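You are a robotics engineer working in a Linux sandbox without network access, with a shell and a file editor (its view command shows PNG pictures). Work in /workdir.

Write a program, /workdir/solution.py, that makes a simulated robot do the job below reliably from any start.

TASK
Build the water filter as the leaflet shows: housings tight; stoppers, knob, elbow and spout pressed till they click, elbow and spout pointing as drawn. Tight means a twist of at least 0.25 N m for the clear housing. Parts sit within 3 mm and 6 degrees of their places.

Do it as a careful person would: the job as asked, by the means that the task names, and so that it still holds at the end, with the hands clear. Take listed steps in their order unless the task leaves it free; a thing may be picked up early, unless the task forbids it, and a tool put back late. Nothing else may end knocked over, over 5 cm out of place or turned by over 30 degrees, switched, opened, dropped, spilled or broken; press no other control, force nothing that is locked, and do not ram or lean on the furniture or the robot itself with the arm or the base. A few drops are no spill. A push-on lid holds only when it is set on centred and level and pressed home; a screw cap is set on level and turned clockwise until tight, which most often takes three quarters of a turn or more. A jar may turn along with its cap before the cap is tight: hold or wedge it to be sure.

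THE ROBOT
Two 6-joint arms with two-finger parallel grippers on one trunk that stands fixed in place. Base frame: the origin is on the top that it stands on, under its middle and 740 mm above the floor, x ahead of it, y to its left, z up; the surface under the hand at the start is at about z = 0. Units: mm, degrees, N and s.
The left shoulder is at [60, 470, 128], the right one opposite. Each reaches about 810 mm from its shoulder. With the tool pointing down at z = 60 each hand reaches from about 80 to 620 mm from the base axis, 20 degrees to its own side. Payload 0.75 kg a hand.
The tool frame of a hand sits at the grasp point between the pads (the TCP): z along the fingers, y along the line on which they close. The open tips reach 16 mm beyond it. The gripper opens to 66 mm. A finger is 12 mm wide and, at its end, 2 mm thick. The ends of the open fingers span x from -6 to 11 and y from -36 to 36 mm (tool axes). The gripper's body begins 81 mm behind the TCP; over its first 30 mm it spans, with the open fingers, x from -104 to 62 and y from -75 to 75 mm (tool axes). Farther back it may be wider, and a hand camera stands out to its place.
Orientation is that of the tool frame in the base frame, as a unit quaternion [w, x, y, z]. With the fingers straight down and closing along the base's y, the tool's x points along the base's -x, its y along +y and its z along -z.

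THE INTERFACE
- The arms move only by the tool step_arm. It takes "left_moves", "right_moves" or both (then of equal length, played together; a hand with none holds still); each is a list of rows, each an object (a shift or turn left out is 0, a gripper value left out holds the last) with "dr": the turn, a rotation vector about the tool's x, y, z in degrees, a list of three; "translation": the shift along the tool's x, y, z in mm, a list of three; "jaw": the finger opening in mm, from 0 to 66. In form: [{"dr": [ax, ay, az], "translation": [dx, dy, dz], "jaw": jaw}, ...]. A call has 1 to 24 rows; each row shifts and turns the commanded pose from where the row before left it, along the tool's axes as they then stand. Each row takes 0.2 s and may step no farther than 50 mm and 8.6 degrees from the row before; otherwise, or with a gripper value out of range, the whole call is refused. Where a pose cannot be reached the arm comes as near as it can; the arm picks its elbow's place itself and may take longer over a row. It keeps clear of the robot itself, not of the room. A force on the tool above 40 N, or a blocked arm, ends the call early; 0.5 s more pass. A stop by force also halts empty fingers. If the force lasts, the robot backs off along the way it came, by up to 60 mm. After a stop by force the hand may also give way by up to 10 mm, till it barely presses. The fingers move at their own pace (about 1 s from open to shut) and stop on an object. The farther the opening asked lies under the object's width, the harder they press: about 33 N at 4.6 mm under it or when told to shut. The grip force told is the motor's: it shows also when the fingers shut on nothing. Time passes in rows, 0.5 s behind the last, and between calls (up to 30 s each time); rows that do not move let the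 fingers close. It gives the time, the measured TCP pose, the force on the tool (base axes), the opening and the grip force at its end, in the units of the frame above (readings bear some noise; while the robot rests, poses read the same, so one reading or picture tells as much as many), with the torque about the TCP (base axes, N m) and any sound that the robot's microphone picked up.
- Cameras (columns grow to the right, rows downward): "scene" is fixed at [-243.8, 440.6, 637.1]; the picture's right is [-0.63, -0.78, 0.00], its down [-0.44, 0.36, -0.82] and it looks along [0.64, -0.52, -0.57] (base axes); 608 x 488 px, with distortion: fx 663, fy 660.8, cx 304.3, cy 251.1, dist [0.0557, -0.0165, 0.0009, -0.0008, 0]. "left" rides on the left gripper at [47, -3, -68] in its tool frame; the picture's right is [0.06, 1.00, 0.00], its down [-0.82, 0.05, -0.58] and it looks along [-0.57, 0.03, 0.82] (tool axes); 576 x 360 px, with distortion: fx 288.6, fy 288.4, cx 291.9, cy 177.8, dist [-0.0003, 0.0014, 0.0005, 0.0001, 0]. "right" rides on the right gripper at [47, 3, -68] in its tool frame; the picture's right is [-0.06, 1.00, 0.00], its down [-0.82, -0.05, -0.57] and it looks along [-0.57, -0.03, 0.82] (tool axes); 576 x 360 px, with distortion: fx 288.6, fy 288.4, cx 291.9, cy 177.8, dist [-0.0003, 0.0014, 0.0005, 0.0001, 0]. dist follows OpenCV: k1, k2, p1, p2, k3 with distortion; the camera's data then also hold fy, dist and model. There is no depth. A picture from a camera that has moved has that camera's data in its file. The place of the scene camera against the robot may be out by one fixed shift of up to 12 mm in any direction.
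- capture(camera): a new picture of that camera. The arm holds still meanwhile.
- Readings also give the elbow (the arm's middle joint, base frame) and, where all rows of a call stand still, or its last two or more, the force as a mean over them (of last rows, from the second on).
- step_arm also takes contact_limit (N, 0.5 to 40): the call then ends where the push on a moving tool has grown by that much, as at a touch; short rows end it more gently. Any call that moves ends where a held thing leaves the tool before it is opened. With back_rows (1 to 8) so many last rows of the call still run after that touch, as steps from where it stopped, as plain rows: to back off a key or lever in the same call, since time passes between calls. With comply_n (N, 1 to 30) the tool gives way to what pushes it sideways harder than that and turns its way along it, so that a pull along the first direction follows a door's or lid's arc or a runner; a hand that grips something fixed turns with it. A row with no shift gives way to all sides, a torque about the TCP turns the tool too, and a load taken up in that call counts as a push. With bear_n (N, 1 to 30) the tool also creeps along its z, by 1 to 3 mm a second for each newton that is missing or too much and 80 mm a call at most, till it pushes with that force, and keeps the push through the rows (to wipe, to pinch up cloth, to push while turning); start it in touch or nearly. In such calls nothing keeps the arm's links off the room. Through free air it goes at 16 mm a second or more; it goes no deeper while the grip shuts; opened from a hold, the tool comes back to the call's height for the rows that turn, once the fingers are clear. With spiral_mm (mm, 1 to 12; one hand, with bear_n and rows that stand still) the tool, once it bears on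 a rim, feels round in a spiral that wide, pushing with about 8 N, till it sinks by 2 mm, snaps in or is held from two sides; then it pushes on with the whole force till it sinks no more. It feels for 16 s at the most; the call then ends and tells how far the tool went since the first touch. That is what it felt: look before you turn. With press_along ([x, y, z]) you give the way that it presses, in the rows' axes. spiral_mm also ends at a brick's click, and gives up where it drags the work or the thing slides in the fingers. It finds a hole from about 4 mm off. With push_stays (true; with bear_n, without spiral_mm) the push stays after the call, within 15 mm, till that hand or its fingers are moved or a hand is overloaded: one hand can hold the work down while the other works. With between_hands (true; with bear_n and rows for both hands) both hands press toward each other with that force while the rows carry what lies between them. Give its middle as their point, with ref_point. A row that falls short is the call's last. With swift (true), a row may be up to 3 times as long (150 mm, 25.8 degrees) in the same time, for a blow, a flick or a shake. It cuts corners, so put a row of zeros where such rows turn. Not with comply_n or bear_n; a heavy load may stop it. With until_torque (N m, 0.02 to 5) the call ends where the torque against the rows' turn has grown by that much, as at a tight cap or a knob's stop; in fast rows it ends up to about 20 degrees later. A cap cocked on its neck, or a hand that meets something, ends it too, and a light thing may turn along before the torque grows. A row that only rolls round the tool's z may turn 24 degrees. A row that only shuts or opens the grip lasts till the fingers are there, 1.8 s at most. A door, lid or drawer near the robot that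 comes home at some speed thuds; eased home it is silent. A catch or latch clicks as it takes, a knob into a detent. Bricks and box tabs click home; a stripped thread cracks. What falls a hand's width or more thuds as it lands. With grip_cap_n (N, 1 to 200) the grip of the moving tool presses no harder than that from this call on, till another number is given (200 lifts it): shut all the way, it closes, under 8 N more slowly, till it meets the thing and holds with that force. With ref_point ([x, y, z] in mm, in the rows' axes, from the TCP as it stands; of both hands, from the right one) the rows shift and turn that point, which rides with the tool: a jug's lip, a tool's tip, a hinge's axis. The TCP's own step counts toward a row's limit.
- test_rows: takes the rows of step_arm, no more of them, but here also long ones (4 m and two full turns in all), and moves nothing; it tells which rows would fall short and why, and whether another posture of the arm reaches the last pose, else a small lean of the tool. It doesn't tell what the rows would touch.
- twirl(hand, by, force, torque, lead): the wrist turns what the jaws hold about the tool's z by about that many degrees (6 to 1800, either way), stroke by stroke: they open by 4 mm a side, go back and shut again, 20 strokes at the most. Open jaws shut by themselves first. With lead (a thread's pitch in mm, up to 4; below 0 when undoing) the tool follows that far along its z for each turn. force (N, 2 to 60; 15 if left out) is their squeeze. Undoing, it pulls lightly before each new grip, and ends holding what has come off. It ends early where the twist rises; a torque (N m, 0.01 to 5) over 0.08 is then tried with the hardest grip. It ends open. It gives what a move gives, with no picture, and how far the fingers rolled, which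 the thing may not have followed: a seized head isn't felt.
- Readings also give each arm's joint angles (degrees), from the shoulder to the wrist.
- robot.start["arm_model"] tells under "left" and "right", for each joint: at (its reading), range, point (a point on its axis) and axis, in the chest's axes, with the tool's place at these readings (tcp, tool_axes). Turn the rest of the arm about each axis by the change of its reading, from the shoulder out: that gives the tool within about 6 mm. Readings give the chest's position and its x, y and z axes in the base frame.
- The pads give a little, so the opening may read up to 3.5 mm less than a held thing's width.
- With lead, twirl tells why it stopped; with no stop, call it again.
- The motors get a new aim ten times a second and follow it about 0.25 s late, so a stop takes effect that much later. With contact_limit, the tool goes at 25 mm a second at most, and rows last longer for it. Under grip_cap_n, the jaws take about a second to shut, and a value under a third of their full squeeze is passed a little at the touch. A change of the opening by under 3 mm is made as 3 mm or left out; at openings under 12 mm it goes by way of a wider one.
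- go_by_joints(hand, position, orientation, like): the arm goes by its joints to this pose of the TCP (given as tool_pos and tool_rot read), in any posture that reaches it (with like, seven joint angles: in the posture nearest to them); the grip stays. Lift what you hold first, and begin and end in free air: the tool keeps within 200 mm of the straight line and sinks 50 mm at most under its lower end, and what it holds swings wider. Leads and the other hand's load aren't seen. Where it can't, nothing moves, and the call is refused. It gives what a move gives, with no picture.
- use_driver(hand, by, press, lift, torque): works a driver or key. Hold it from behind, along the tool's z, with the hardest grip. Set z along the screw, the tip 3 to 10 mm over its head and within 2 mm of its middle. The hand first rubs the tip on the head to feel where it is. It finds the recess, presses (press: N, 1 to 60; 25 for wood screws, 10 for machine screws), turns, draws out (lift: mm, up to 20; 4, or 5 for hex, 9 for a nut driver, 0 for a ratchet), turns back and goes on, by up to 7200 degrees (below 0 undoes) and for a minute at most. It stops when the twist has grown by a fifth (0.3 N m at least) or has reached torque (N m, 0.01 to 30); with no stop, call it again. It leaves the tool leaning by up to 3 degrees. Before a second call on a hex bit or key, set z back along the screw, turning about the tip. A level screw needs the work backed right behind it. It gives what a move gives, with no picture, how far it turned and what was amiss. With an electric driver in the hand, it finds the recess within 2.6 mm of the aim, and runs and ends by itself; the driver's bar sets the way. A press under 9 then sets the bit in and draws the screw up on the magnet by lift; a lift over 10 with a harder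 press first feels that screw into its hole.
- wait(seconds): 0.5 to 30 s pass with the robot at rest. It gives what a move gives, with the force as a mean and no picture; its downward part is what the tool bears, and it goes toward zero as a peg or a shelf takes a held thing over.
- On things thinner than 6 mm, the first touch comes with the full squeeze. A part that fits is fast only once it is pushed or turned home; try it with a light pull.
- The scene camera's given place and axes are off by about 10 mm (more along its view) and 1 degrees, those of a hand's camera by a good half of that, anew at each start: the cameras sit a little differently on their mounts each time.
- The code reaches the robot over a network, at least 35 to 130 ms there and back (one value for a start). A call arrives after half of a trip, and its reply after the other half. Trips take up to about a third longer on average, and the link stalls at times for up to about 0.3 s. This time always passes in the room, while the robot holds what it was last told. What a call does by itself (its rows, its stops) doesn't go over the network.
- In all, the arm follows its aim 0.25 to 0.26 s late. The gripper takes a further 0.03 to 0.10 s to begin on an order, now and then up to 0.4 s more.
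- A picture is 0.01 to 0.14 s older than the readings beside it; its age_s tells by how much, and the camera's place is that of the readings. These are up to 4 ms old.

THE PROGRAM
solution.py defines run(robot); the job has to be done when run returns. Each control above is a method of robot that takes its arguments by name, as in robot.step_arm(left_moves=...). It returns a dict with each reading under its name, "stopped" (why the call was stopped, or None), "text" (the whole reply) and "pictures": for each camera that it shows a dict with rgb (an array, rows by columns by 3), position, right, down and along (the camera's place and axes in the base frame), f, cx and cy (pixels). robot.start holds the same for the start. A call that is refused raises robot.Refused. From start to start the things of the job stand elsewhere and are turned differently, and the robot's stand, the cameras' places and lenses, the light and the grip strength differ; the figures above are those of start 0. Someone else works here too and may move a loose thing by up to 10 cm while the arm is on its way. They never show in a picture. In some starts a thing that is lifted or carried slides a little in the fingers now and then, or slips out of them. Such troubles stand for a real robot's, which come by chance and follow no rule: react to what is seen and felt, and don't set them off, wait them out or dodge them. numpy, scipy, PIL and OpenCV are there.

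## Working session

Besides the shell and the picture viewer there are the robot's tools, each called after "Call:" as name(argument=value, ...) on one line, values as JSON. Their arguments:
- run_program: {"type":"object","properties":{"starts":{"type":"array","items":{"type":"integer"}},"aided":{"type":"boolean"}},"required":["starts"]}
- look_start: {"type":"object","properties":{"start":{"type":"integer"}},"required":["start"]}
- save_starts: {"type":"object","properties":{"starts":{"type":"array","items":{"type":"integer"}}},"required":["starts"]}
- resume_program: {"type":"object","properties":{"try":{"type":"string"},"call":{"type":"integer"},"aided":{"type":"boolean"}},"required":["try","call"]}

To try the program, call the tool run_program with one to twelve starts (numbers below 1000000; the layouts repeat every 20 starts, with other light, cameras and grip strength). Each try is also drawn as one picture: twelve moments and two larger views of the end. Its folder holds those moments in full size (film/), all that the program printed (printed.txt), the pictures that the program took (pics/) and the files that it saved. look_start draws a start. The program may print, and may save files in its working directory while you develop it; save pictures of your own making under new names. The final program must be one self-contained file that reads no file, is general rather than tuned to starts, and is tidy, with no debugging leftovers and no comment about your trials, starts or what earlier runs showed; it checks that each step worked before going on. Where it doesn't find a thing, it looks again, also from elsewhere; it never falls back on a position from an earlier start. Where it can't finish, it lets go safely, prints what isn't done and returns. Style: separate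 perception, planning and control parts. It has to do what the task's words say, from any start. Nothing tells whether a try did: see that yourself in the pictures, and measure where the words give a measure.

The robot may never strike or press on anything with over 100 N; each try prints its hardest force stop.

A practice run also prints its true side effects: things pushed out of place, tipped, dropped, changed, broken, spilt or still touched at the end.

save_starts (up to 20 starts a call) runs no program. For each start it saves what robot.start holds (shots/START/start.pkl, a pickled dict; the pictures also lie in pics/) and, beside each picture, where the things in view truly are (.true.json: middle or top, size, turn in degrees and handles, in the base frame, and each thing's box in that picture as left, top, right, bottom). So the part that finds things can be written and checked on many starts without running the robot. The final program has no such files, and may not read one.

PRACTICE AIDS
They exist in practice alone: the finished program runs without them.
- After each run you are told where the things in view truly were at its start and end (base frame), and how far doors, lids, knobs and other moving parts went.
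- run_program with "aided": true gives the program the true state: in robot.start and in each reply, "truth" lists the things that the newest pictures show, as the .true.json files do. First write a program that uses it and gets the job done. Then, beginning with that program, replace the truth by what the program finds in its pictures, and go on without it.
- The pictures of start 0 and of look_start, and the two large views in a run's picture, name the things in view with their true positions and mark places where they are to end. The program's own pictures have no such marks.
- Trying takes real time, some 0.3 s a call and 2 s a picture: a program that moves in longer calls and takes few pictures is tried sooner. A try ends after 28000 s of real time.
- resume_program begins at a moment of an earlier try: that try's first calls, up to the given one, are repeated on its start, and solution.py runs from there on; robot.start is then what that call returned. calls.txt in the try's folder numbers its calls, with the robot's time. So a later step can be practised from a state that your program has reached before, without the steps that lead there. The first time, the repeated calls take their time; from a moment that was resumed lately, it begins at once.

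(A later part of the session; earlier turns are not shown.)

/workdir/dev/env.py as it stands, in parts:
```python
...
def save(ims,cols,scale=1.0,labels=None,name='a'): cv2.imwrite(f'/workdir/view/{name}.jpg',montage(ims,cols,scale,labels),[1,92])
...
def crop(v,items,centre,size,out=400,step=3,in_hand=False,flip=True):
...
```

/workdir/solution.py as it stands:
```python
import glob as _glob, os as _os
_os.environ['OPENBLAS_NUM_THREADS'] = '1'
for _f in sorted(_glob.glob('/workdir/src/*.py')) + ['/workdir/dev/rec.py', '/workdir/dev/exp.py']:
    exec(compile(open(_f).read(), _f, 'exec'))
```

```bash
cd /workdir && cat src/o_job.py && cat src/n_handler.py
```

```text
# =============================================================================
# The job: the leaflet's steps in their order, each checked before the next.
# =============================================================================

SETBACKS = 6
MOST_MOVES = 14
POINTING_TOLERANCES = (2.0, 2.5, 3.0, 4.0)
FULL_THREAD = 360 * THREAD_LENGTH / THREAD_PITCH
IN_ITS_SEAT, IN_ITS_SOCKET, ON_ITS_NECK = (2.6, 2.6, 5, 6), (6, 2.6, 7, 12), (9, 14, 10, 180)


def is_within(limits, thing, seat):
    """Whether a part is off a seat by less than these limits: sideways, upward, in tilt and in yaw."""
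    miss = to_vector(inverse(seat) @ nearest_twin(thing.kind, thing.pose, seat))
    height = miss[2] - thing.kind.clicks
    return np.less([length(miss[:2]), max(height, -height / 2), length(miss[3:5]), abs(miss[5])], limits).all()


class Job:
    def __init__(self, robot):
        self.rig = Rig(robot)
        self.world = self.rig.world
        self.planner = Planner(self.world, self.rig.models)
        self.handler, self.scout = Handler(self.rig, self.planner), Scout(self.rig)
        self.open_steps = [list(step) for step in STEPS]

    def build(self):
        for step in self.open_steps:
            passes = len(step) + 1
            while step:
                try:
                    self._mount(*step[0])
                    del step[0]
                except Failure as failure:
                    passes -= 1
                    if not passes:
                        raise GiveUp(str(failure)) from failure
                    step.append(step.pop(0))

    def _seat(self, kind, on_base):
        pose = self.world.base.pose @ on_base
        under = [thing for thing in self.world.all(*CARTRIDGES)
                 if kind is STOPPER and length((thing.pose - pose)[:2, 3]) < 10]
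        return Place(pose @ kind.slant, [self.world.base] + under)

    def _mount(self, kind, on_base):
        """Brings a part of this kind to its seat and makes it fast, getting over setbacks on the way.

        For a part that has to point the way of the base, the whole base is measured anew.
        """
        self.world.base.sure &= kind.symmetry != 360
        setbacks = 0
        for _ in range(MOST_MOVES):
            try:
                if self._advance(kind, on_base):
                    return
            except Failure as failure:
                self._recover(failure)
                setbacks += 3 if isinstance(failure, NoWay) else 1
                if setbacks >= SETBACKS:
                    raise
        raise Failure(f"the {kind.name} does not get to its seat")

    def _advance(self, kind, on_base):
        """Makes one move, and tells whether the seat is filled after it."""
        for thing in self.world.loose(BASE, kind):
            if not thing.sure and not self.scout.examine(thing):
                raise Lost(thing)
        for tray in self.world.all(RACKS[kind][0]) if kind in RACKS else []:
            if not tray.sure:
                self.scout.examine(tray)
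        thing = self._bring(kind, on_base)
        if thing is None:
            return False
        thing.mounted = True
        try:
            if kind is HOUSING:
                self._tighten(thing, on_base)
            elif kind.clicks:
                self._click(thing, on_base)
        except Failure:
            thing.mounted = thing.sure = self.world.base.sure = False
            raise
        return True

    def _bring(self, kind, on_base):
        """Moves a part to the seat or nearer to it. It gives the part that is in the seat, if any."""
        limits = ON_ITS_NECK if kind is HOUSING else IN_ITS_SOCKET if kind.clicks else IN_ITS_SEAT
        things, seat = self.world.loose(kind), self._seat(kind, on_base)
        for thing in list(things):
            if thing.clicked or is_within(limits, thing, self.world.base.pose @ on_base):
                return thing
            if any(is_within(limits, thing, other) for other in self.world.seats(kind)) and len(things) > 1:
                things.remove(thing)
        move = self.planner.next_move(things, seat)
        final = move.place is seat
        try:
            self.handler.put(self.handler.take(move), move, press=final and kind.clicks)
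        except Failure as failure:
            if not isinstance(failure, Lost):
                self.planner.shun(move)
            raise
        return move.thing if final and (move.thing.clicked or self._sits(move.thing, on_base)) else None

    def _sits(self, thing, on_base):
        """Whether the part is in its seat. In doubt it takes a closer look."""
        limits = IN_ITS_SOCKET if thing.kind.clicks else IN_ITS_SEAT
        if thing.sure and is_within(limits, thing, self.world.base.pose @ on_base):
            return True
        return is_within(limits, thing, self._inspect(thing, on_base))

    def _inspect(self, thing, on_base):
        """Looks at a part in its seat from three sides, and gives the seat's pose."""
        if not self.scout.examine(thing, [self.world.base.pose @ on_base]):
            raise Lost(thing)
        return self.world.base.pose @ on_base

    def _click(self, thing, on_base):
        """Presses a part until it has clicked. It can't be turned after that, so it is made to point right first."""
        for tolerance in POINTING_TOLERANCES:
            if thing.clicked:
                break
            if thing.kind.symmetry and askew(thing, self._inspect(thing, on_base)) > tolerance:
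                self.handler.steer(thing, self.world.base.pose @ on_base)
            else:
                self.handler.press_home(thing)
        if not thing.clicked:
            raise Failure(f"the {thing.kind.name} does not click")
        if thing.kind.symmetry and askew(thing, self._inspect(thing, on_base)) > 6:
            print(f"The {thing.kind.name} has clicked, but does not point as drawn.")

    def _tighten(self, thing, on_base):
        """Screws a housing down. One that binds too soon or never is unscrewed, to be set on anew."""
        turned = self.handler.screw(thing, self._seat(HOUSING, on_base), 1.6 * FULL_THREAD)
        if turned is not None:
            thing.sure = turned > 0.85 * FULL_THREAD
            if not thing.sure and not self.scout.examine(self.world.base):
                raise Lost(self.world.base)
            if self._sits(thing, shift(z=-THREAD_LENGTH) @ on_base):
                return
        self.handler.screw(thing, self._seat(HOUSING, on_base), -(turned or FULL_THREAD) - 90)
        raise Failure("the housing does not run down its thread")

    def _recover(self, failure):
        """Finds what is lost and empties the hands. Base and trays are loose and may have been pushed."""
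        for thing in self.world.all(BASE, *TRAYS):
            thing.sure = False
        for _ in range(4):
            try:
                if isinstance(failure, Lost):
                    failure.thing.sure = False
                    self.scout.search(failure.thing)
                return self._empty_hands()
            except Failure as another:
                failure = another
        raise GiveUp(str(failure))

    def _empty_hands(self):
        for arm in self.rig.arms.values():
            for _ in range(2):
                if arm.held and not arm.held.clicked:
                    with contextlib.suppress(NoWay, Stopped):
                        move = self.planner.set_aside(arm.held, arm.hold, arm.side, arm.tool @ arm.in_hand)
                        self.handler.put(self.rig.use(arm.side), move)
            if arm.held:
                self.handler.let_go(arm)

    def stand_clear(self):
        for arm in 2 * list(self.rig.arms.values()):
            with contextlib.suppress(Failure):
                self._empty_hands()
                self.rig.park(arm)


def run(robot):
    job = Job(robot)
    try:
        Survey(job.rig).run()
        job.build()
    except (GiveUp, Failure, robot.Refused) as reason:
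        left = ", ".join(kind.name for step in job.open_steps for kind, _ in step)
        print(f"Stopped: {reason}. Not mounted: {left}.")
    finally:
        job.stand_clear()


# =============================================================================
# Control, part three: taking, setting, pressing and screwing.
# =============================================================================

PRESS_FORCES = (12, 17, 22, 26, 30, 33, 36, 38, 38, 38)
PECKS = [(0, 0), (0, 0), (2.5, 0), (-2.5, 0), (0, 2.5), (0, -2.5)]
RUN_DOWN_GRIP, TIGHTENING_GRIP = 13.0, 26.0
STIFF, TIGHT = 0.22, 0.38
TWIST_PER_DEGREE = 0.15


class Handler:
    """Does the planned moves. It looks and feels at each stage, and raises a Failure where one has not worked."""

    def __init__(self, rig, planner):
        self.rig, self.world, self.planner = rig, rig.world, planner

    def take(self, move):
        """Grips the part and lifts it free. In the outlet, fingers shut on the spout's collar would wedge it home."""
        arm = self._grip(move, 7.0 * (move.thing.kind is SPOUT and self.world.floor(move.start[:3, 3]) == DECK))
        if move.thing.clicked:
            self._release(arm, arm.hold)
            raise Failure(f"the {move.thing.kind.name} is fast already")
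        pose = arm.tool @ arm.in_hand
        way = pose[:3, 2] if pose[2, 2] > 0.98 else UP
        try:
            arm.glide(shift(*(move.source.depth + HOVER) * way) @ arm.model.tool(arm.goal), 8.0)
        except Stopped:
            self.let_go(arm)
            raise
        return arm

    def _grip(self, move, higher=0.0):
        thing, arm = move.thing, self._stand_off(move)
        fit = track(Fitter([arm.look()], thing.kind.solids, self.world.blockers(thing)), thing.kind, move.start)
        if fit.count > 25 and quality(thing.kind, fit) < LIKELY:
            raise Lost(thing)
        thing.pose = nearest_twin(thing.kind, fit.pose, move.start)
        if apart(thing.kind, thing.pose, move.start) > 4:
            thing.sure = False
            raise Failure(f"the {thing.kind.name} has moved")
        if not thing.mounted and thing.pose[2, 2] < 0.9:
            thing.pose[2, 3] += 0.7 * self.world.sunk(thing.kind, thing.pose)
        arm.work = thing
        self._reach(arm, thing.pose @ shift(z=higher) @ move.hold.tool)
        self._close(arm, thing, move.hold)
        return arm

    def _close(self, arm, thing, hold):
        arm.set_jaw(0 if hold.pinch.grips else hold.pinch.width, thing.kind.grip)
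        if not -4 < arm.jaw - hold.pinch.width < 1:
            thing.sure = False
            self._release(arm, hold)
            raise Failure(f"the fingers have missed the {thing.kind.name} or caught something with it")
        in_hand = inverse(arm.tool) @ thing.pose
        in_hand[1, 3] = inverse(hold.tool)[1, 3]
        arm.held, arm.hold = thing, copy.copy(hold)
        arm.hold.tool = inverse(in_hand)

    def _grip_anew(self, arm, hold, seat):
        """Gets the planned hold on a part that is held too high to be pressed and now stands in its socket."""
        thing = arm.held
        arm.ease()
        thing.pose, thing.sure, arm.held = arm.tool @ arm.in_hand, False, None
        thing.pose[2, 3] = max(thing.pose[2, 3], seat[2, 3] + 1)
        arm.set_jaw(hold.pinch.opening)
        arm.settle(thing.pose @ hold.tool, sideways=1.0, tries=4)
        self._close(arm, thing, hold)
        self._regard(arm, arm.look())

    def _stand_off(self, move):
        arm = self.rig.use(move.side)
        self.rig.approach(arm, move.start @ move.hold.tool @ shift(z=-move.hold.retreat), move.hold.pinch.opening)
        return arm

    @staticmethod
    def _reach(arm, tool):
        """Lines the hand up and goes in along the fingers."""
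        arm.settle(tool @ shift(z=min((inverse(tool) @ arm.tool)[2, 3] + 6, 0)), sideways=1.2, upward=3.0)
        arm.glide(tool @ shift(z=-5), 8.0)
        arm.settle(tool, sideways=1.0, tries=4)

    @staticmethod
    def _release(arm, hold):
        arm.held = None
        arm.set_jaw(hold.pinch.opening)
        for lean in grid_of((0, -4, 4), (0, -4, 4), [0]):
            with contextlib.suppress(NoWay):
                return arm.glide(arm.tool @ shift(z=-hold.retreat) @ turn(*lean), 10.0)
        raise NoWay(f"the {arm.side} hand cannot draw back")

    def put(self, arm, move, press=False):
        """Sets the held part in its place, presses it if asked and if the grasp allows, and lets go."""
        thing, hover = move.thing, shift(z=move.place.depth + HOVER)
        self.rig.travel(arm, arm.joints_for(hover @ move.end @ arm.hold.tool))
        for peck in PECKS:
            target, unstrained = self._aim(arm, move), arm.hold.tool
            if self._lower(arm, shift(*peck) @ target, move.place) or thing.clicked:
                break
            arm.glide(hover @ shift(z=-self._height(arm, target)) @ arm.tool, 8.0, learn=0.0)
            arm.hold.tool = unstrained
        else:
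            raise Stopped(f"the {thing.kind.name} does not go in")
        if press and arm.hold.pinch.presses:
            if thing.kind is SPOUT and (arm.hold.tool - move.hold.tool)[2, 3] > 3.5:
                self._point(arm, move, target)
                self._grip_anew(arm, move.hold, target)
            if self._point(arm, move, target):
                self._press(arm, target @ arm.hold.tool)
        if not thing.kind.drop:
            arm.ease()
        thing.pose = self.world.at_rest(CATCHER, target) if thing.kind is CATCHER else target
        self._release(arm, arm.hold)
        self._look_back(arm, thing)

    def let_go(self, arm):
        """Lowers the held part where it is until something bears it, and lets go."""
        thing, pose = arm.held, arm.tool @ arm.in_hand
        skin = apply(pose, thing.kind.skin)
        height = max(0.0, (skin[:, 2] - self.world.floor(skin)).min())
        place = Place(shift(z=-height) @ pose, depth=height)
        if not thing.clicked:
            with contextlib.suppress(Failure):
                self._lower(arm, place.pose, place)
        thing.pose, thing.sure = arm.tool @ arm.in_hand, False
        self._release(arm, arm.hold)

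    def _look_back(self, arm, thing):
        fit = track(Fitter([arm.look()], thing.kind.solids, self.world.blockers(thing)), thing.kind, thing.pose)
        thing.sure = quality(thing.kind, fit) > FOUND and apart(thing.kind, fit.pose, thing.pose) < 2.5
        if thing.sure:
            thing.pose = fit.pose

    def _aim(self, arm, move):
        """Looks at the held part and its socket, and gives the pose that the part is to reach."""
        view = arm.look()
        if not self._regard(arm, view) and move.place.sockets:
            raise NoWay(f"the {move.thing.kind.name} can't be made out in the fingers")
        target = self._find_seat([view], move.place.sockets, move.end, move.thing)
        tools = (shift(z=move.thing.kind.drop + 2) @ target @ arm.hold.tool)[None]
        joints = arm.joints_for(np.vstack([tools, tools @ shift(z=-arm.hold.retreat)]))
        if arm_gaps(self.world, arm.model, joints, hand_balls(arm.jaw), move.thing, False).min() < -3:
            raise NoWay(f"the {move.thing.kind.name} has shifted too far in the fingers")
        return target

    @staticmethod
    def _regard(arm, view):
        """Measures how the held part sits in the fingers, and tells whether that could be seen."""
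        fit = track_in_hand(view, 0.0 if arm.hold.pinch.steers else 3.0)
        seen = quality(arm.held.kind, fit) > LIKELY
        if seen:
            arm.hold.tool = inverse(nearest_twin(arm.held.kind, fit.pose, view.tool @ arm.in_hand)) @ view.tool
        return seen

    def _find_seat(self, views, sockets, seat, held=None):
        """The pose of a seat as these views show it. It keeps track of the base, which can slide."""
        change = np.eye(4)
        for socket in sockets:
            guess, solids = change @ socket.pose, socket.kind.solids
            if socket.kind in TRAYS:
                solids = [solid for solid in solids if solid not in TRAY_SOLIDS]
            fit = track_socket(Fitter(views, solids, self.world.blockers(socket, held)), guess, seat)
            if quality(socket.kind, fit) > FOUND:
                change = fit.pose @ inverse(socket.pose)
            elif socket.kind is BASE and fit.count > 80 and quality(BASE, fit) < LIKELY:
                raise Lost(socket)
            if socket.kind is BASE:
                slid = self.world.at_rest(BASE, change @ socket.pose) @ inverse(socket.pose)
                self.world.move(socket, slid @ socket.pose)
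                seat[:], change = slid @ seat, change @ inverse(slid)
        return change @ seat

    @staticmethod
    def _height(arm, target):
        return (arm.tool @ arm.in_hand)[2, 3] - target[2, 3]

    def _lower(self, arm, target, place):
        """Lowers the held part in short steps, and tells whether it has come down to its place.

        A stem that is half way in counts as down: if it is jammed, drawing it out would lift the tray or base.
        On a rack it is not pushed without need, lest it jam or click there.
        """
        kind, tool, foot = arm.held.kind, target @ arm.hold.tool, arm.in_hand[:3, 3]
        height = max(place.depth, kind.drop) + 6
        if self._height(arm, target) < height:
            arm.glide(shift(z=height + 4 - self._height(arm, target)) @ arm.tool, 8.0)
        arm.settle(shift(z=height) @ tool, foot, upward=2.5)
        while height > kind.drop and self._height(arm, target) < height + 5:
            height = max(kind.drop, height - (15 if 24 < height < place.depth - 16 else 4))
            arm.glide(shift(z=height) @ tool, 8.0, learn=0.3 * (height > min(place.depth - 2, 20)))
        if kind.drop:
            return self._height(arm, target) < kind.drop + 7
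        for force in [4.0] + [7.0] * 6:
            height = self._height(arm, target)
            if place.is_rack and height < 3:
                self._regard(arm, arm.look())
                return length((arm.tool @ arm.in_hand - target)[:3, 3]) < 7
            arm.bear(shift(z=height) @ tool, -force * UP, foot)
            if force > 4 and not -3 < self._height(arm, target) < height - 1.2:
                break
        if abs(self._height(arm, target) - kind.clicks) > 2.5:
            self._regard(arm, arm.look())
        height, play = self._height(arm, target) - kind.clicks, 3 if place.sockets else 6
        return -play - 6 * kind.clicks < height < max(play, kind.clicks * min(place.depth / 2 - 1, 7))

    def _point(self, arm, move, target):
        """Turns the held part in its socket until it points the way of the target, and tells whether it does."""
        if arm.hold.pinch.steers or not arm.held.kind.symmetry:
            return True
        for tolerance in (1.2, 1.5, 2.0, 2.0):
            roll = self._roll(arm, move, target)
            if roll is None:
                return False
            believed = turn_of(inverse(target) @ arm.model.tool(arm.goal) @ arm.in_hand)[2]
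            arm.hold.tool = turn(z=believed - roll) @ arm.hold.tool
            if abs(roll) < tolerance or arm.held.clicked:
                return True
            arm.bear(shift(z=self._height(arm, target)) @ target @ arm.hold.tool, -3 * UP, arm.in_hand[:3, 3])
        return False

    def _roll(self, arm, move, target):
        """How far the held part points off, if that can be seen. Only the other hand can see the spout's arch."""
        thing, off = arm.held, inverse(target) @ arm.tool @ arm.in_hand
        if thing.kind is SPOUT:
            with self.rig.holding_still(arm):
                views = self.rig.views_of(apply(target, SPOUT.skin), 230)
                target = self._find_seat(views, move.place.sockets, move.end, thing)
                fitter = Fitter(views, SPOUT.solids, self.world.blockers(thing))
        else:
            fitter = Fitter([arm.look()], thing.kind.solids, in_hand=True)
        fit = track_roll(fitter, thing.kind, target @ off)
        return turn_of(inverse(target) @ fit.pose)[2] if quality(thing.kind, fit) > FOUND else None

    @staticmethod
    def _press(arm, tool):
        """Pushes straight down the part's axis, harder and harder, until there is a click."""
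        foot = arm.in_hand[:3, 3]
        start = apply(arm.tool, foot)
        with contextlib.suppress(Stopped):
            for force in PRESS_FORCES:
                sunk = start[2] - apply(arm.tool, foot)[2]
                if arm.work.clicked or sunk > 18 or length(arm.force) > 34:
                    break
                arm.bear(shift(*(start - sunk * UP - apply(tool, foot))) @ tool, -force * UP, foot)

    def press_home(self, thing):
        """Presses a part that stands loose in its socket."""
        with self._hand_at(self.planner.pressing_stance(thing)) as arm:
            self._press(arm, arm.tool)
            arm.ease()

    def steer(self, thing, seat):
        """Turns a part that stands loose in its socket, so that it points the way of its seat."""
        with self._hand_at(self.planner.steering_stance(thing)) as arm:
            if not thing.clicked:
                thing.pose = shift(*(thing.pose - seat)[:3, 3]) @ seat
                arm.glide(thing.pose @ arm.hold.tool, 3.0, learn=0.0)

    @contextlib.contextmanager
    def _hand_at(self, move):
        """Has the fingers at a part that stays where it is. A second go at it is made another way."""
        self.planner.shun(move)
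        arm = self._grip(move)
        arm.held = None
        try:
            yield arm
        finally:
            self._release(arm, arm.hold)
        self._look_back(arm, move.thing)

    def screw(self, thing, seat, angle):
        """Turns a housing clockwise by up to this angle, or back. It gives the angle where it got tight, if it did."""
        side, hold, first, stroke = self.planner.screw_stroke(thing)
        arm, first = self.rig.use(side), turn(z=first - stroke * (angle < 0))
        self.rig.approach(arm, shift(*thing.pose[:3, 3]) @ first @ hold.tool @ shift(z=-hold.retreat),
                          hold.pinch.opening)
        foot = shift(*self._find_seat([arm.look()], seat.sockets, seat.pose.copy())[:2, 3], thing.pose[2, 3])
        screwing = Screwing(arm, hold, foot @ first, np.sign(angle), stroke)
        try:
            self._reach(arm, screwing.tool_at(0.0))
            while True:
                arm.set_jaw(0, RUN_DOWN_GRIP if angle > 0 else TIGHTENING_GRIP)
                if abs(arm.jaw - hold.pinch.width) > 4:
                    raise Lost(thing)
                screwing.make_stroke()
                if screwing.tight or screwing.turned >= abs(angle):
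                    return screwing.turned if screwing.tight else None
                screwing.turn_back()
        finally:
            thing.pose = screwing.pose_at(screwing.yaw)
            self._release(arm, hold)


class Screwing:
    """The strokes of one hand on a housing. Yaw counts within a stroke; both it and turned grow in either sense.

    The base is loose and turns along at a twist not far above the wanted one. So the housing is run down
    with a grip that slips first, and the last of the twist is wound up in small steps.
    """

    def __init__(self, arm, hold, start, sense, stroke):
        self.arm, self.hold, self.start, self.sense, self.stroke = arm, hold, start, sense, stroke
        self.earlier, self.yaw, self.tight = 0.0, 0.0, False
        self.free_twists = [0.1]

    @property
    def turned(self):
        return self.earlier + self.yaw

    @property
    def twist(self):
        """The twist beyond what is read while the housing runs freely."""
        return self.arm.moment[2] - np.median(self.free_twists)

    def pose_at(self, yaw):
        sunk = min(self.sense * (self.earlier + yaw) * THREAD_PITCH / 360, THREAD_LENGTH)
        return shift(z=-sunk) @ self.start @ turn(z=-self.sense * yaw)

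    def tool_at(self, yaw):
        return self.pose_at(yaw) @ self.hold.tool

    def make_stroke(self):
        while self.yaw < self.stroke - 1 and not self.tight:
            try:
                self._turn_to(min(self.yaw + 84, self.stroke), **({"until_torque": STIFF} if self.sense > 0 else {}))
                stiff = self.twist > 0.7 * STIFF
                self.free_twists.append(min(self.arm.moment[2], STIFF))
            except Stiff:
                self.yaw -= turn_of(self.arm.tool @ inverse(self.tool_at(self.yaw)))[2]
                stiff = True
            if stiff:
                self._wind_up()

    def turn_back(self):
        self.arm.set_jaw(self.hold.pinch.opening + 3)
        poses = [self.pose_at(self.yaw) @ turn(z=self.sense * back) for back in np.linspace(0, self.yaw, 16)[1:]]
        self.arm.follow(self.arm.joints_for(poses @ self.hold.tool))
        self.earlier, self.yaw = self.turned, 0.0
        self.arm.settle(self.tool_at(0.0), sideways=0.8, upward=3.0)

    def _turn_to(self, yaw, **options):
        way = np.linspace(self.yaw, yaw, 1 + int(np.ceil((yaw - self.yaw) / 7.1)))[1:]
        tools = shift(z=-self.sense) @ np.array([self.tool_at(step) for step in way])
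        self.arm.follow(self.arm.joints_for(tools), 12.0, learn=0.0, **options)
        self.yaw = yaw

    def _wind_up(self):
        """The housing is tight once the twist is there, or stays near that while the base or the fingers slip."""
        self.arm.set_jaw(0, TIGHTENING_GRIP)
        twists = [0.0]
        while self.yaw < self.stroke + 2 and len(twists) < (8 if twists[-1] < STIFF / 2 else 14):
            self._turn_to(self.yaw + np.clip((1.1 * TIGHT - self.twist) / TWIST_PER_DEGREE, 1.0, 3.0))
            twists.append(self.twist)
            self.tight = twists[-1] > TIGHT or min(twists[-4:]) > 0.75 * TIGHT
            if self.tight:
                return
        self.arm.set_jaw(0, RUN_DOWN_GRIP)
```

```bash
cd /workdir && cat dev/build.py dev/exp_drop.py dev/exp_late.py; du -sh runs; df -h /workdir | tail -1
```

```text
import glob,sys
head=open('/workdir/dev/header.txt').read()
text=head+''.join(open(f).read() for f in sorted(glob.glob('/workdir/src/*.py')))
open('/workdir/solution.py','w').write(text); compile(text,'solution.py','exec'); print(len(text.splitlines()),'lines')
# practice only: lets parts fall on purpose, to exercise the search and the regrasps
_travel = Rig.travel; _DROPPED = set(); _RNG = np.random.default_rng()
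def _dropping(self, arm, joints):
    t = arm.held
    if t and t not in _DROPPED and _sys._getframe(1).f_code.co_name == 'put' and _RNG.random() < P_DROP:
        _DROPPED.add(t)
        stop = Router(self.world, arm.model, arm.balls, t).route(arm.goal, joints)[0]
        way = length((stop - arm.goal) * (9, 7, 6, 3, 4, 1.8))
        arm.follow([arm.goal + (stop - arm.goal) * min(1, _RNG.uniform(0, 1) ** 2 * 350 / way)], 40.0)
        arm.held = None; t.pose = arm.tool @ arm.in_hand; log('DROP', pstr(t))
        arm.set_jaw(min(66, arm.jaw + 14))
        t.pose[2, 3] -= apply(t.pose, t.kind.skin)[:, 2].min()
        raise Lost(t)
    return _travel(self, arm, joints)
Rig.travel = _dropping
_build = Job.build
def _late(job):
    for kind, seat in job.open_steps[3]: job.world.add(kind, job.world.base.pose @ seat @ shift(z=-9)).mounted = True
    del job.open_steps[:4]
    _build(job)
Job.build = _late
4.7G	runs
/dev/vda        252G  6.3G   75G   8% /
```

```bash
cd /workdir && python3 dev/build.py && cmp solution.py dev/fallback060.py && echo same; awk 'length>120' solution.py | wc -l; python3 -m pyflakes solution.py 2>&1 | head; free -m
```

```text
2682 lines
same
0
python3.13: No module named pyflakes
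               total        used        free      shared  buff/cache   available
Mem:            3984         383        3577          13         274        3600
Swap:              0           0           0
```

Call:
run_program(starts=[322,323,324,325,326,327,328,329])

```text
start 322: the program ran to its end; ended at 1556 s after 945 calls; force stops 0; side effects: none; picture: runs/061_start322/film.png
truly, at the start (base frame, mm): filter base middle [378.0, -106.0, 33.0], turned 3.0 degrees; seal ring middle [303.0, 331.0, 14.0], turned -87.0 degrees; sediment cartridge middle [488.0, 172.0, 49.0], turned -87.0 degrees; seal ring middle [307.0, 247.0, 14.0], turned -87.0 degrees; carbon cartridge middle [480.0, 340.0, 49.0], turned -87.0 degrees; seal ring middle [311.0, 163.0, 14.0], turned -87.0 degrees; ceramic cartridge middle [484.0, 256.0, 49.0], turned -87.0 degrees; drip catcher middle [309.0, -410.0, 14.0], turned -17.0 degrees; green stopper middle [400.0, 336.0, 13.0], turned -87.0 degrees; clear housing middle [496.0, -316.0, 72.0], turned -90.0 degrees; green stopper middle [320.0, 98.0, 12.0], turned -175.0 degrees; clear housing middle [496.0, -400.0, 72.0], turned -90.0 degrees; green stopper middle [428.0, 227.0, 13.0], turned -122.0 degrees; clear housing middle [496.0, -484.0, 72.0], turned -90.0 degrees; inlet elbow middle [423.0, -283.0, 14.0], turned -17.0 degrees; valve knob middle [313.0, -325.0, 13.0], turned -90.0 degrees
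truly, at the end (base frame, mm): filter base middle [373.0, -114.0, 33.0], turned 0.0 degrees; seal ring middle [468.0, -79.0, 35.0], turned 17.0 degrees; sediment cartridge middle [279.0, -79.0, 94.0], turned -163.0 degrees; seal ring middle [279.0, -80.0, 35.0], turned 48.0 degrees; carbon cartridge middle [373.0, -79.0, 94.0], turned -148.0 degrees; seal ring middle [373.0, -79.0, 35.0], turned -102.0 degrees; ceramic cartridge middle [468.0, -80.0, 94.0], turned 120.0 degrees; drip catcher middle [402.0, -159.0, 42.0], turned 180.0 degrees; clear housing middle [373.0, -80.0, 105.0], turned -140.0 degrees; green stopper middle [468.0, -80.0, 140.0], turned -149.0 degrees; clear housing middle [468.0, -80.0, 105.0], turned -170.0 degrees; green stopper middle [279.0, -79.0, 140.0], turned 57.0 degrees; clear housing middle [278.0, -79.0, 105.0], turned 160.0 degrees; valve knob middle [320.0, -157.0, 46.0], turned -94.0 degrees; spout middle [448.0, -159.0, 110.0], turned 0.0 degrees; parts tray middle [397.0, -399.0, 12.0], turned -90.0 degrees

start 323: the program ran to its end; ended at 1699 s after 987 calls; force stops 0; side effects: none; picture: runs/061_start323/film.png
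truly, at the start (base frame, mm): filter base middle [353.0, -5.0, 33.0], turned 169.0 degrees; seal ring middle [309.0, 391.0, 14.0], turned -90.0 degrees; sediment cartridge middle [485.0, 222.0, 49.0], turned -90.0 degrees; seal ring middle [309.0, 307.0, 14.0], turned -90.0 degrees; carbon cartridge middle [486.0, 390.0, 49.0], turned -90.0 degrees; seal ring middle [308.0, 223.0, 14.0], turned -90.0 degrees; ceramic cartridge middle [486.0, 306.0, 49.0], turned -90.0 degrees; drip catcher middle [323.0, -356.0, 14.0], turned 152.0 degrees; green stopper middle [406.0, 390.0, 13.0], turned -90.0 degrees; clear housing middle [493.0, -261.0, 72.0], turned -90.0 degrees; green stopper middle [415.0, 151.0, 9.0], turned -179.0 degrees; clear housing middle [494.0, -345.0, 72.0], turned -90.0 degrees; green stopper middle [384.0, 334.0, 13.0], turned 139.0 degrees; clear housing middle [494.0, -429.0, 72.0], turned -90.0 degrees; inlet elbow middle [415.0, -293.0, 12.0], turned -52.0 degrees; valve knob middle [352.0, -278.0, 13.0], turned 77.0 degrees
truly, at the end (base frame, mm): filter base middle [351.0, -6.0, 33.0], turned 168.0 degrees; seal ring middle [437.0, -59.0, 35.0], turned 16.0 degrees; sediment cartridge middle [437.0, -59.0, 94.0], turned -132.0 degrees; seal ring middle [344.0, -40.0, 35.0], turned 39.0 degrees; carbon cartridge middle [344.0, -40.0, 94.0], turned -132.0 degrees; seal ring middle [251.0, -19.0, 35.0], turned -43.0 degrees; ceramic cartridge middle [252.0, -20.0, 94.0], turned -132.0 degrees; drip catcher middle [330.0, 44.0, 42.0], turned 168.0 degrees; clear housing middle [344.0, -40.0, 105.0], turned -58.0 degrees; clear housing middle [437.0, -59.0, 105.0], turned 59.0 degrees; clear housing middle [251.0, -20.0, 105.0], turned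 -43.0 degrees; inlet elbow middle [484.0, 11.0, 52.0], turned 168.0 degrees; valve knob middle [411.0, 26.0, 46.0], turned -10.0 degrees; spout middle [286.0, 52.0, 110.0], turned 168.0 degrees; parts tray middle [394.0, -347.0, 12.0], turned -89.0 degrees; parts tray middle [391.0, 306.0, 6.0], turned -90.0 degrees

start 324: the program ran to its end; ended at 1363 s after 819 calls; force stops 0; side effects: none; picture: runs/061_start324/film.png
truly, at the start (base frame, mm): filter base middle [279.0, -127.0, 33.0], turned -116.0 degrees; seal ring middle [266.0, 274.0, 14.0], turned -90.0 degrees; sediment cartridge middle [443.0, 106.0, 49.0], turned -90.0 degrees; seal ring middle [266.0, 190.0, 14.0], turned -90.0 degrees; carbon cartridge middle [443.0, 274.0, 49.0], turned -90.0 degrees; seal ring middle [266.0, 106.0, 14.0], turned -90.0 degrees; ceramic cartridge middle [443.0, 190.0, 49.0], turned -90.0 degrees; drip catcher middle [287.0, -487.0, 14.0], turned -26.0 degrees; green stopper middle [363.0, 274.0, 13.0], turned -90.0 degrees; clear housing middle [446.0, -366.0, 72.0], turned -90.0 degrees; green stopper middle [322.0, 82.0, 13.0], turned 47.0 degrees; clear housing middle [446.0, -450.0, 72.0], turned -90.0 degrees; green stopper middle [387.0, 205.0, 13.0], turned 63.0 degrees; clear housing middle [446.0, -534.0, 72.0], turned -90.0 degrees; inlet elbow middle [369.0, -401.0, 12.0], turned -49.0 degrees; valve knob middle [294.0, -397.0, 13.0], turned 153.0 degrees
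truly, at the end (base frame, mm): filter base middle [279.0, -128.0, 33.0], turned -116.0 degrees; seal ring middle [269.0, -227.0, 35.0], turned -29.0 degrees; sediment cartridge middle [352.0, -57.0, 94.0], turned -146.0 degrees; seal ring middle [352.0, -58.0, 35.0], turned 62.0 degrees; carbon cartridge middle [310.0, -143.0, 94.0], turned -131.0 degrees; seal ring middle [311.0, -142.0, 35.0], turned 108.0 degrees; ceramic cartridge middle [268.0, -228.0, 94.0], turned 153.0 degrees; drip catcher middle [226.0, -136.0, 42.0], turned 64.0 degrees; green stopper middle [310.0, -143.0, 140.0], turned 94.0 degrees; clear housing middle [310.0, -143.0, 105.0], turned 120.0 degrees; green stopper middle [352.0, -57.0, 140.0], turned 66.0 degrees; clear housing middle [268.0, -228.0, 105.0], turned -135.0 degrees; green stopper middle [268.0, -228.0, 140.0], turned 142.0 degrees; clear housing middle [352.0, -57.0, 105.0], turned -150.0 degrees; inlet elbow middle [295.0, 5.0, 52.0], turned -116.0 degrees; valve knob middle [263.0, -62.0, 46.0], turned -159.0 degrees

start 325: the program ran to its end; ended at 1342 s after 787 calls; force stops 0; side effects: none; picture: runs/061_start325/film.png
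truly, at the start (base frame, mm): filter base middle [309.0, -66.0, 33.0], turned 5.0 degrees; seal ring middle [316.0, 324.0, 14.0], turned -90.0 degrees; sediment cartridge middle [493.0, 156.0, 49.0], turned -90.0 degrees; seal ring middle [316.0, 240.0, 14.0], turned -90.0 degrees; carbon cartridge middle [493.0, 324.0, 49.0], turned -90.0 degrees; seal ring middle [316.0, 156.0, 14.0], turned -90.0 degrees; ceramic cartridge middle [493.0, 240.0, 49.0], turned -90.0 degrees; drip catcher middle [313.0, -455.0, 14.0], turned 139.0 degrees; green stopper middle [413.0, 324.0, 13.0], turned -90.0 degrees; clear housing middle [496.0, -316.0, 72.0], turned -90.0 degrees; green stopper middle [393.0, 91.0, 12.0], turned 176.0 degrees; clear housing middle [496.0, -400.0, 72.0], turned -90.0 degrees; green stopper middle [390.0, 198.0, 13.0], turned 164.0 degrees; clear housing middle [496.0, -484.0, 72.0], turned -90.0 degrees; inlet elbow middle [393.0, -321.0, 24.0], turned -90.0 degrees; valve knob middle [347.0, -333.0, 13.0], turned 7.0 degrees
truly, at the end (base frame, mm): filter base middle [308.0, -66.0, 33.0], turned 5.0 degrees; seal ring middle [304.0, -31.0, 35.0], turned 81.0 degrees; sediment cartridge middle [210.0, -40.0, 94.0], turned -100.0 degrees; seal ring middle [211.0, -41.0, 35.0], turned 51.0 degrees; carbon cartridge middle [305.0, -32.0, 94.0], turned -115.0 degrees; seal ring middle [399.0, -24.0, 35.0], turned -84.0 degrees; ceramic cartridge middle [399.0, -23.0, 94.0], turned -130.0 degrees; drip catcher middle [341.0, -107.0, 42.0], turned 5.0 degrees; clear housing middle [305.0, -32.0, 105.0], turned -89.0 degrees; clear housing middle [399.0, -23.0, 105.0], turned -149.0 degrees; green stopper middle [210.0, -40.0, 140.0], turned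 -10.0 degrees; clear housing middle [210.0, -40.0, 105.0], turned -90.0 degrees; inlet elbow middle [186.0, -121.0, 52.0], turned 6.0 degrees; valve knob middle [260.0, -114.0, 46.0], turned 103.0 degrees; spout middle [387.0, -102.0, 110.0], turned 5.0 degrees; parts tray middle [396.0, -401.0, 12.0], turned -90.0 degrees

start 326: the program ran to its end; ended at 1360 s after 824 calls; force stops 0; side effects: none; picture: runs/061_start326/film.png
truly, at the start (base frame, mm): filter base middle [282.0, -28.0, 33.0], turned 7.0 degrees; seal ring middle [266.0, 374.0, 14.0], turned -90.0 degrees; sediment cartridge middle [443.0, 206.0, 49.0], turned -90.0 degrees; seal ring middle [266.0, 290.0, 14.0], turned -90.0 degrees; carbon cartridge middle [443.0, 374.0, 49.0], turned -90.0 degrees; seal ring middle [266.0, 206.0, 14.0], turned -90.0 degrees; ceramic cartridge middle [443.0, 290.0, 49.0], turned -90.0 degrees; drip catcher middle [285.0, -413.0, 14.0], turned 144.0 degrees; green stopper middle [363.0, 374.0, 13.0], turned -90.0 degrees; clear housing middle [446.0, -266.0, 72.0], turned -90.0 degrees; green stopper middle [363.0, 290.0, 13.0], turned -90.0 degrees; clear housing middle [446.0, -350.0, 72.0], turned -90.0 degrees; green stopper middle [384.0, 225.0, 13.0], turned -143.0 degrees; clear housing middle [446.0, -434.0, 72.0], turned -90.0 degrees; inlet elbow middle [327.0, -292.0, 12.0], turned -114.0 degrees; valve knob middle [298.0, -249.0, 13.0], turned -155.0 degrees
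truly, at the end (base frame, mm): filter base middle [281.0, -28.0, 33.0], turned 6.0 degrees; seal ring middle [372.0, 15.0, 34.0], turned 96.0 degrees; sediment cartridge middle [183.0, -4.0, 94.0], turned -115.0 degrees; seal ring middle [183.0, -4.0, 35.0], turned 50.0 degrees; carbon cartridge middle [278.0, 6.0, 94.0], turned 51.0 degrees; seal ring middle [278.0, 6.0, 34.0], turned 51.0 degrees; ceramic cartridge middle [372.0, 16.0, 94.0], turned -114.0 degrees; drip catcher middle [315.0, -70.0, 42.0], turned 6.0 degrees; clear housing middle [372.0, 15.0, 105.0], turned -61.0 degrees; green stopper middle [278.0, 6.0, 140.0], turned 126.0 degrees; clear housing middle [278.0, 5.0, 105.0], turned -164.0 degrees; green stopper middle [183.0, -4.0, 140.0], turned 42.0 degrees; clear housing middle [183.0, -4.0, 105.0], turned -135.0 degrees; inlet elbow middle [160.0, -85.0, 52.0], turned 6.0 degrees; valve knob middle [234.0, -77.0, 46.0], turned 31.0 degrees; spout middle [361.0, -65.0, 110.0], turned 6.0 degrees

start 327: the program ran to its end; ended at 1381 s after 824 calls; force stops 0; side effects: none; picture: runs/061_start327/film.png
truly, at the start (base frame, mm): filter base middle [285.0, -87.0, 33.0], turned -148.0 degrees; seal ring middle [263.0, 328.0, 14.0], turned -91.0 degrees; sediment cartridge middle [436.0, 156.0, 49.0], turned -91.0 degrees; seal ring middle [261.0, 244.0, 14.0], turned -91.0 degrees; carbon cartridge middle [440.0, 323.0, 49.0], turned -91.0 degrees; seal ring middle [259.0, 160.0, 14.0], turned -91.0 degrees; ceramic cartridge middle [438.0, 240.0, 49.0], turned -91.0 degrees; drip catcher middle [273.0, -395.0, 14.0], turned 72.0 degrees; green stopper middle [360.0, 325.0, 13.0], turned -91.0 degrees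; clear housing middle [446.0, -316.0, 72.0], turned -90.0 degrees; green stopper middle [341.0, 259.0, 13.0], turned 47.0 degrees; clear housing middle [446.0, -400.0, 72.0], turned -90.0 degrees; green stopper middle [327.0, 122.0, 13.0], turned 83.0 degrees; clear housing middle [446.0, -484.0, 72.0], turned -90.0 degrees; inlet elbow middle [349.0, -310.0, 12.0], turned 99.0 degrees; valve knob middle [263.0, -325.0, 13.0], turned -90.0 degrees
truly, at the end (base frame, mm): filter base middle [285.0, -89.0, 33.0], turned -148.0 degrees; seal ring middle [304.0, -118.0, 35.0], turned 36.0 degrees; sediment cartridge middle [384.0, -66.0, 94.0], turned -157.0 degrees; carbon cartridge middle [304.0, -117.0, 94.0], turned -133.0 degrees; seal ring middle [224.0, -168.0, 35.0], turned 62.0 degrees; ceramic cartridge middle [223.0, -169.0, 94.0], turned -135.0 degrees; drip catcher middle [236.0, -67.0, 42.0], turned 32.0 degrees; clear housing middle [304.0, -118.0, 105.0], turned -33.0 degrees; clear housing middle [223.0, -168.0, 105.0], turned -166.0 degrees; clear housing middle [384.0, -67.0, 105.0], turned -162.0 degrees; inlet elbow middle [369.0, 16.0, 52.0], turned -148.0 degrees; valve knob middle [306.0, -24.0, 46.0], turned 17.0 degrees; spout middle [198.0, -92.0, 110.0], turned -147.0 degrees; parts tray middle [346.0, -399.0, 12.0], turned -90.0 degrees; red towel middle [449.0, 590.0, 23.0], its own corners [[488.0, 620.0, 6.0], [494.0, 707.0, 15.0], [461.0, 577.0, 56.0], [371.0, 473.0, 1.0]], 20% lying open; parts tray middle [343.0, 242.0, 6.0], turned -91.0 degrees

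start 328: the program ran to its end; ended at 1332 s after 832 calls; force stops 0; side effects: none; picture: runs/061_start328/film.png
truly, at the start (base frame, mm): filter base middle [320.0, -92.0, 33.0], turned 96.0 degrees; seal ring middle [316.0, 324.0, 14.0], turned -90.0 degrees; sediment cartridge middle [493.0, 156.0, 49.0], turned -90.0 degrees; seal ring middle [316.0, 240.0, 14.0], turned -90.0 degrees; seal ring middle [316.0, 156.0, 14.0], turned -90.0 degrees; ceramic cartridge middle [493.0, 240.0, 49.0], turned -90.0 degrees; drip catcher middle [321.0, -421.0, 14.0], turned 69.0 degrees; green stopper middle [413.0, 324.0, 13.0], turned -90.0 degrees; clear housing middle [496.0, -316.0, 72.0], turned -90.0 degrees; green stopper middle [429.0, 273.0, 13.0], turned -175.0 degrees; clear housing middle [496.0, -400.0, 72.0], turned -90.0 degrees; green stopper middle [414.0, 119.0, 13.0], turned 113.0 degrees; clear housing middle [496.0, -484.0, 72.0], turned -90.0 degrees; inlet elbow middle [419.0, -305.0, 12.0], turned 77.0 degrees; valve knob middle [374.0, -305.0, 13.0], turned 161.0 degrees; spout middle [410.0, -444.0, 80.0], turned -90.0 degrees
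truly, at the end (base frame, mm): filter base middle [320.0, -91.0, 33.0], turned 96.0 degrees; seal ring middle [278.0, 0.0, 35.0], turned 20.0 degrees; sediment cartridge middle [295.0, -190.0, 94.0], turned 154.0 degrees; seal ring middle [287.0, -95.0, 35.0], turned 20.0 degrees; carbon cartridge middle [286.0, -95.0, 94.0], turned -132.0 degrees; seal ring middle [295.0, -189.0, 35.0], turned 110.0 degrees; ceramic cartridge middle [277.0, 0.0, 94.0], turned -115.0 degrees; drip catcher middle [362.0, -57.0, 42.0], turned -84.0 degrees; green stopper middle [277.0, 0.0, 140.0], turned -85.0 degrees; clear housing middle [277.0, 0.0, 105.0], turned -44.0 degrees; green stopper middle [286.0, -95.0, 140.0], turned -21.0 degrees; clear housing middle [286.0, -95.0, 105.0], turned 121.0 degrees; green stopper middle [295.0, -190.0, 140.0], turned 72.0 degrees; clear housing middle [296.0, -189.0, 105.0], turned -150.0 degrees; inlet elbow middle [376.0, -213.0, 52.0], turned 95.0 degrees; valve knob middle [369.0, -139.0, 46.0], turned -134.0 degrees

start 329: the program ran to its end; ended at 1643 s after 984 calls; force stops 0; side effects: none; picture: runs/061_start329/film.png
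truly, at the start (base frame, mm): filter base middle [326.0, -167.0, 33.0], turned -157.0 degrees; seal ring middle [316.0, 274.0, 14.0], turned -90.0 degrees; sediment cartridge middle [493.0, 106.0, 49.0], turned -90.0 degrees; seal ring middle [316.0, 190.0, 14.0], turned -90.0 degrees; carbon cartridge middle [493.0, 274.0, 49.0], turned -90.0 degrees; seal ring middle [316.0, 106.0, 14.0], turned -90.0 degrees; ceramic cartridge middle [493.0, 190.0, 49.0], turned -90.0 degrees; drip catcher middle [306.0, -509.0, 14.0], turned -130.0 degrees; green stopper middle [413.0, 274.0, 13.0], turned -90.0 degrees; clear housing middle [483.0, -360.0, 72.0], turned -88.0 degrees; green stopper middle [388.0, 72.0, 13.0], turned 80.0 degrees; clear housing middle [485.0, -444.0, 72.0], turned -88.0 degrees; green stopper middle [353.0, 42.0, 9.0], turned -103.0 degrees; clear housing middle [488.0, -528.0, 72.0], turned -88.0 degrees; inlet elbow middle [317.0, -423.0, 12.0], turned 150.0 degrees; valve knob middle [412.0, -365.0, 13.0], turned -83.0 degrees
truly, at the end (base frame, mm): filter base middle [326.0, -168.0, 33.0], turned -157.0 degrees; seal ring middle [252.0, -236.0, 35.0], turned -70.0 degrees; sediment cartridge middle [426.0, -161.0, 94.0], turned -81.0 degrees; seal ring middle [339.0, -199.0, 35.0], turned 8.0 degrees; carbon cartridge middle [339.0, -198.0, 94.0], turned -68.0 degrees; seal ring middle [426.0, -162.0, 34.0], turned -52.0 degrees; ceramic cartridge middle [252.0, -236.0, 94.0], turned 143.0 degrees; drip catcher middle [282.0, -139.0, 42.0], turned -157.0 degrees; green stopper middle [252.0, -236.0, 140.0], turned -36.0 degrees; clear housing middle [427.0, -162.0, 105.0], turned -100.0 degrees; clear housing middle [339.0, -199.0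, 105.0], turned 141.0 degrees; clear housing middle [252.0, -236.0, 105.0], turned 21.0 degrees; inlet elbow middle [425.0, -78.0, 52.0], turned -157.0 degrees; valve knob middle [357.0, -107.0, 46.0], turned -30.0 degrees; spout middle [239.0, -156.0, 110.0], turned -157.0 degrees; parts tray middle [385.0, -446.0, 12.0], turned -89.0 degrees
```

```bash
cd /workdir; for s in 322 323 324 325 326 327 328 329; do echo "== $s: $(cat runs/061_start$s/printed.txt | head -5)"; grep -ci 'click\|snap' runs/061_start$s/calls.txt; done; ls runs/061_start322 runs/061_start322/film; head -c 600 runs/061_start322/calls.txt
```

```text
== 322: 
0
== 323: 
0
== 324: 
0
== 325: 
0
== 326: 
0
== 327: 
0
== 328: 
0
== 329: 
0
runs/061_start322:
calls.txt
film
film.png
pics
printed.txt
solution.py

runs/061_start322/film:
00_0s.png
01_44s.png
02_94s.png
03_190s.png
04_268s.png
05_369s.png
06_510s.png
07_706s.png
08_915s.png
09_1136s.png
10_1341s.png
11_1556s.png
1 3.0 s step_arm
2 6.5 s step_arm
3 6.6 s capture
4 9.9 s step_arm
5 10.1 s capture
6 15.1 s step_arm
7 15.2 s capture
8 20.9 s step_arm
9 22.5 s step_arm
10 22.6 s capture
11 28.2 s step_arm
12 31.5 s step_arm
13 31.6 s capture
14 36.0 s step_arm
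15 36.1 s capture
16 38.7 s step_arm
17 38.8 s capture
18 43.8 s step_arm
19 44.0 s capture
20 49.7 s step_arm
21 51.1 s step_arm
22 51.2 s capture
23 55.2 s step_arm
24 55.4 s capture
25 69.7 s step_arm
26 72.3 s step_arm
27 72.4 s capture
28 76.6 s step_arm
29 76.7 s capture
30 81.4 s step_arm
31 81.5 s capture
32 87.3 s step_arm
33 88.5 s step_arm
```

```bash
cd /workdir && python3 -c "
from PIL import Image
im=Image.open('runs/061_start322/film.png'); print(im.size)
import glob
ims=[]
for s in range(322,330):
    im=Image.open(f'runs/061_start{s}/film.png'); w,h=im.size
    f=sorted(glob.glob(f'runs/061_start{s}/film/11_*'))[0]
    ims.append(Image.open(f).convert('RGB'))
print(ims[0].size)
W,H=ims[0].size
sc=480/W
out=Image.new('RGB',(4*480,2*int(H*sc)))
for i,im in enumerate(ims): out.paste(im.resize((480,int(H*sc))),((i%4)*480,(i//4)*int(H*sc)))
out.save('view/a.jpg',quality=88)
"
```

```text
(1280, 1000)
(640, 400)
```

View /workdir/view/a.jpg

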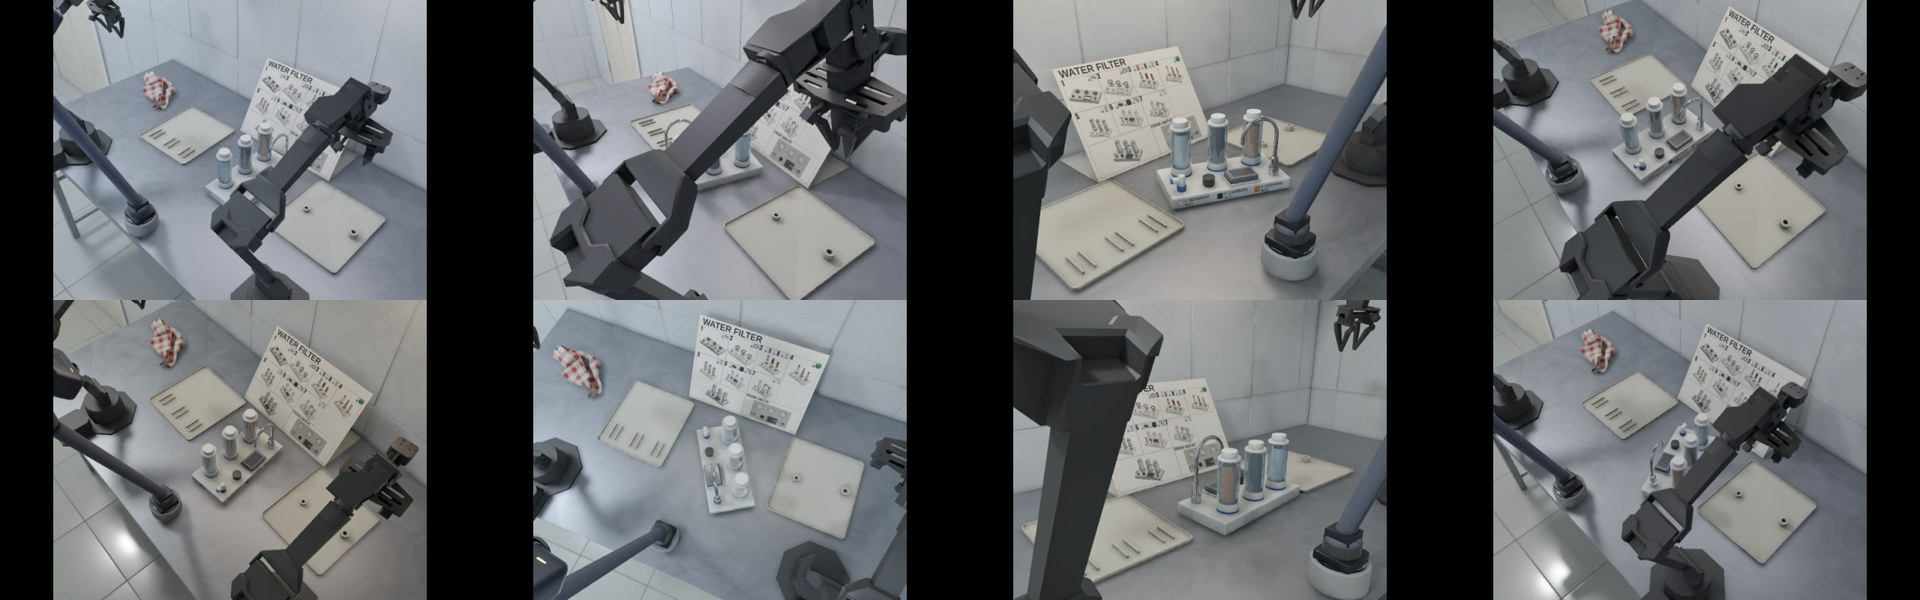

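```bash
cd /workdir && cat > dev/ends.py <<'E'
import sys,glob
from PIL import Image
rows=[]
for f in sys.argv[1:]:
    im=Image.open(f'runs/{f}/film.png').convert('RGB'); w,h=im.size
    row=Image.new('RGB',(1280+640,400)); row.paste(im.crop((0,600,w,h)),(0,0))
    p=sorted(glob.glob(f'runs/{f}/pics/*.png'))
    if p: row.paste(Image.open(p[-1]).convert('RGB').resize((640,400)),(1280,0))
    rows.append(row)
out=Image.new('RGB',(1920,400*len(rows)))
for i,r in enumerate(rows): out.paste(r,(0,400*i))
out.save('view/a.jpg',quality=88)
E
python3 dev/ends.py 061_start322 061_start324 061_start328; ls runs/061_start322/pics | wc -l;  ls runs/061_start322/pics | tail -3
```

```text
246
994_right.png
998_right.json
998_right.png
```

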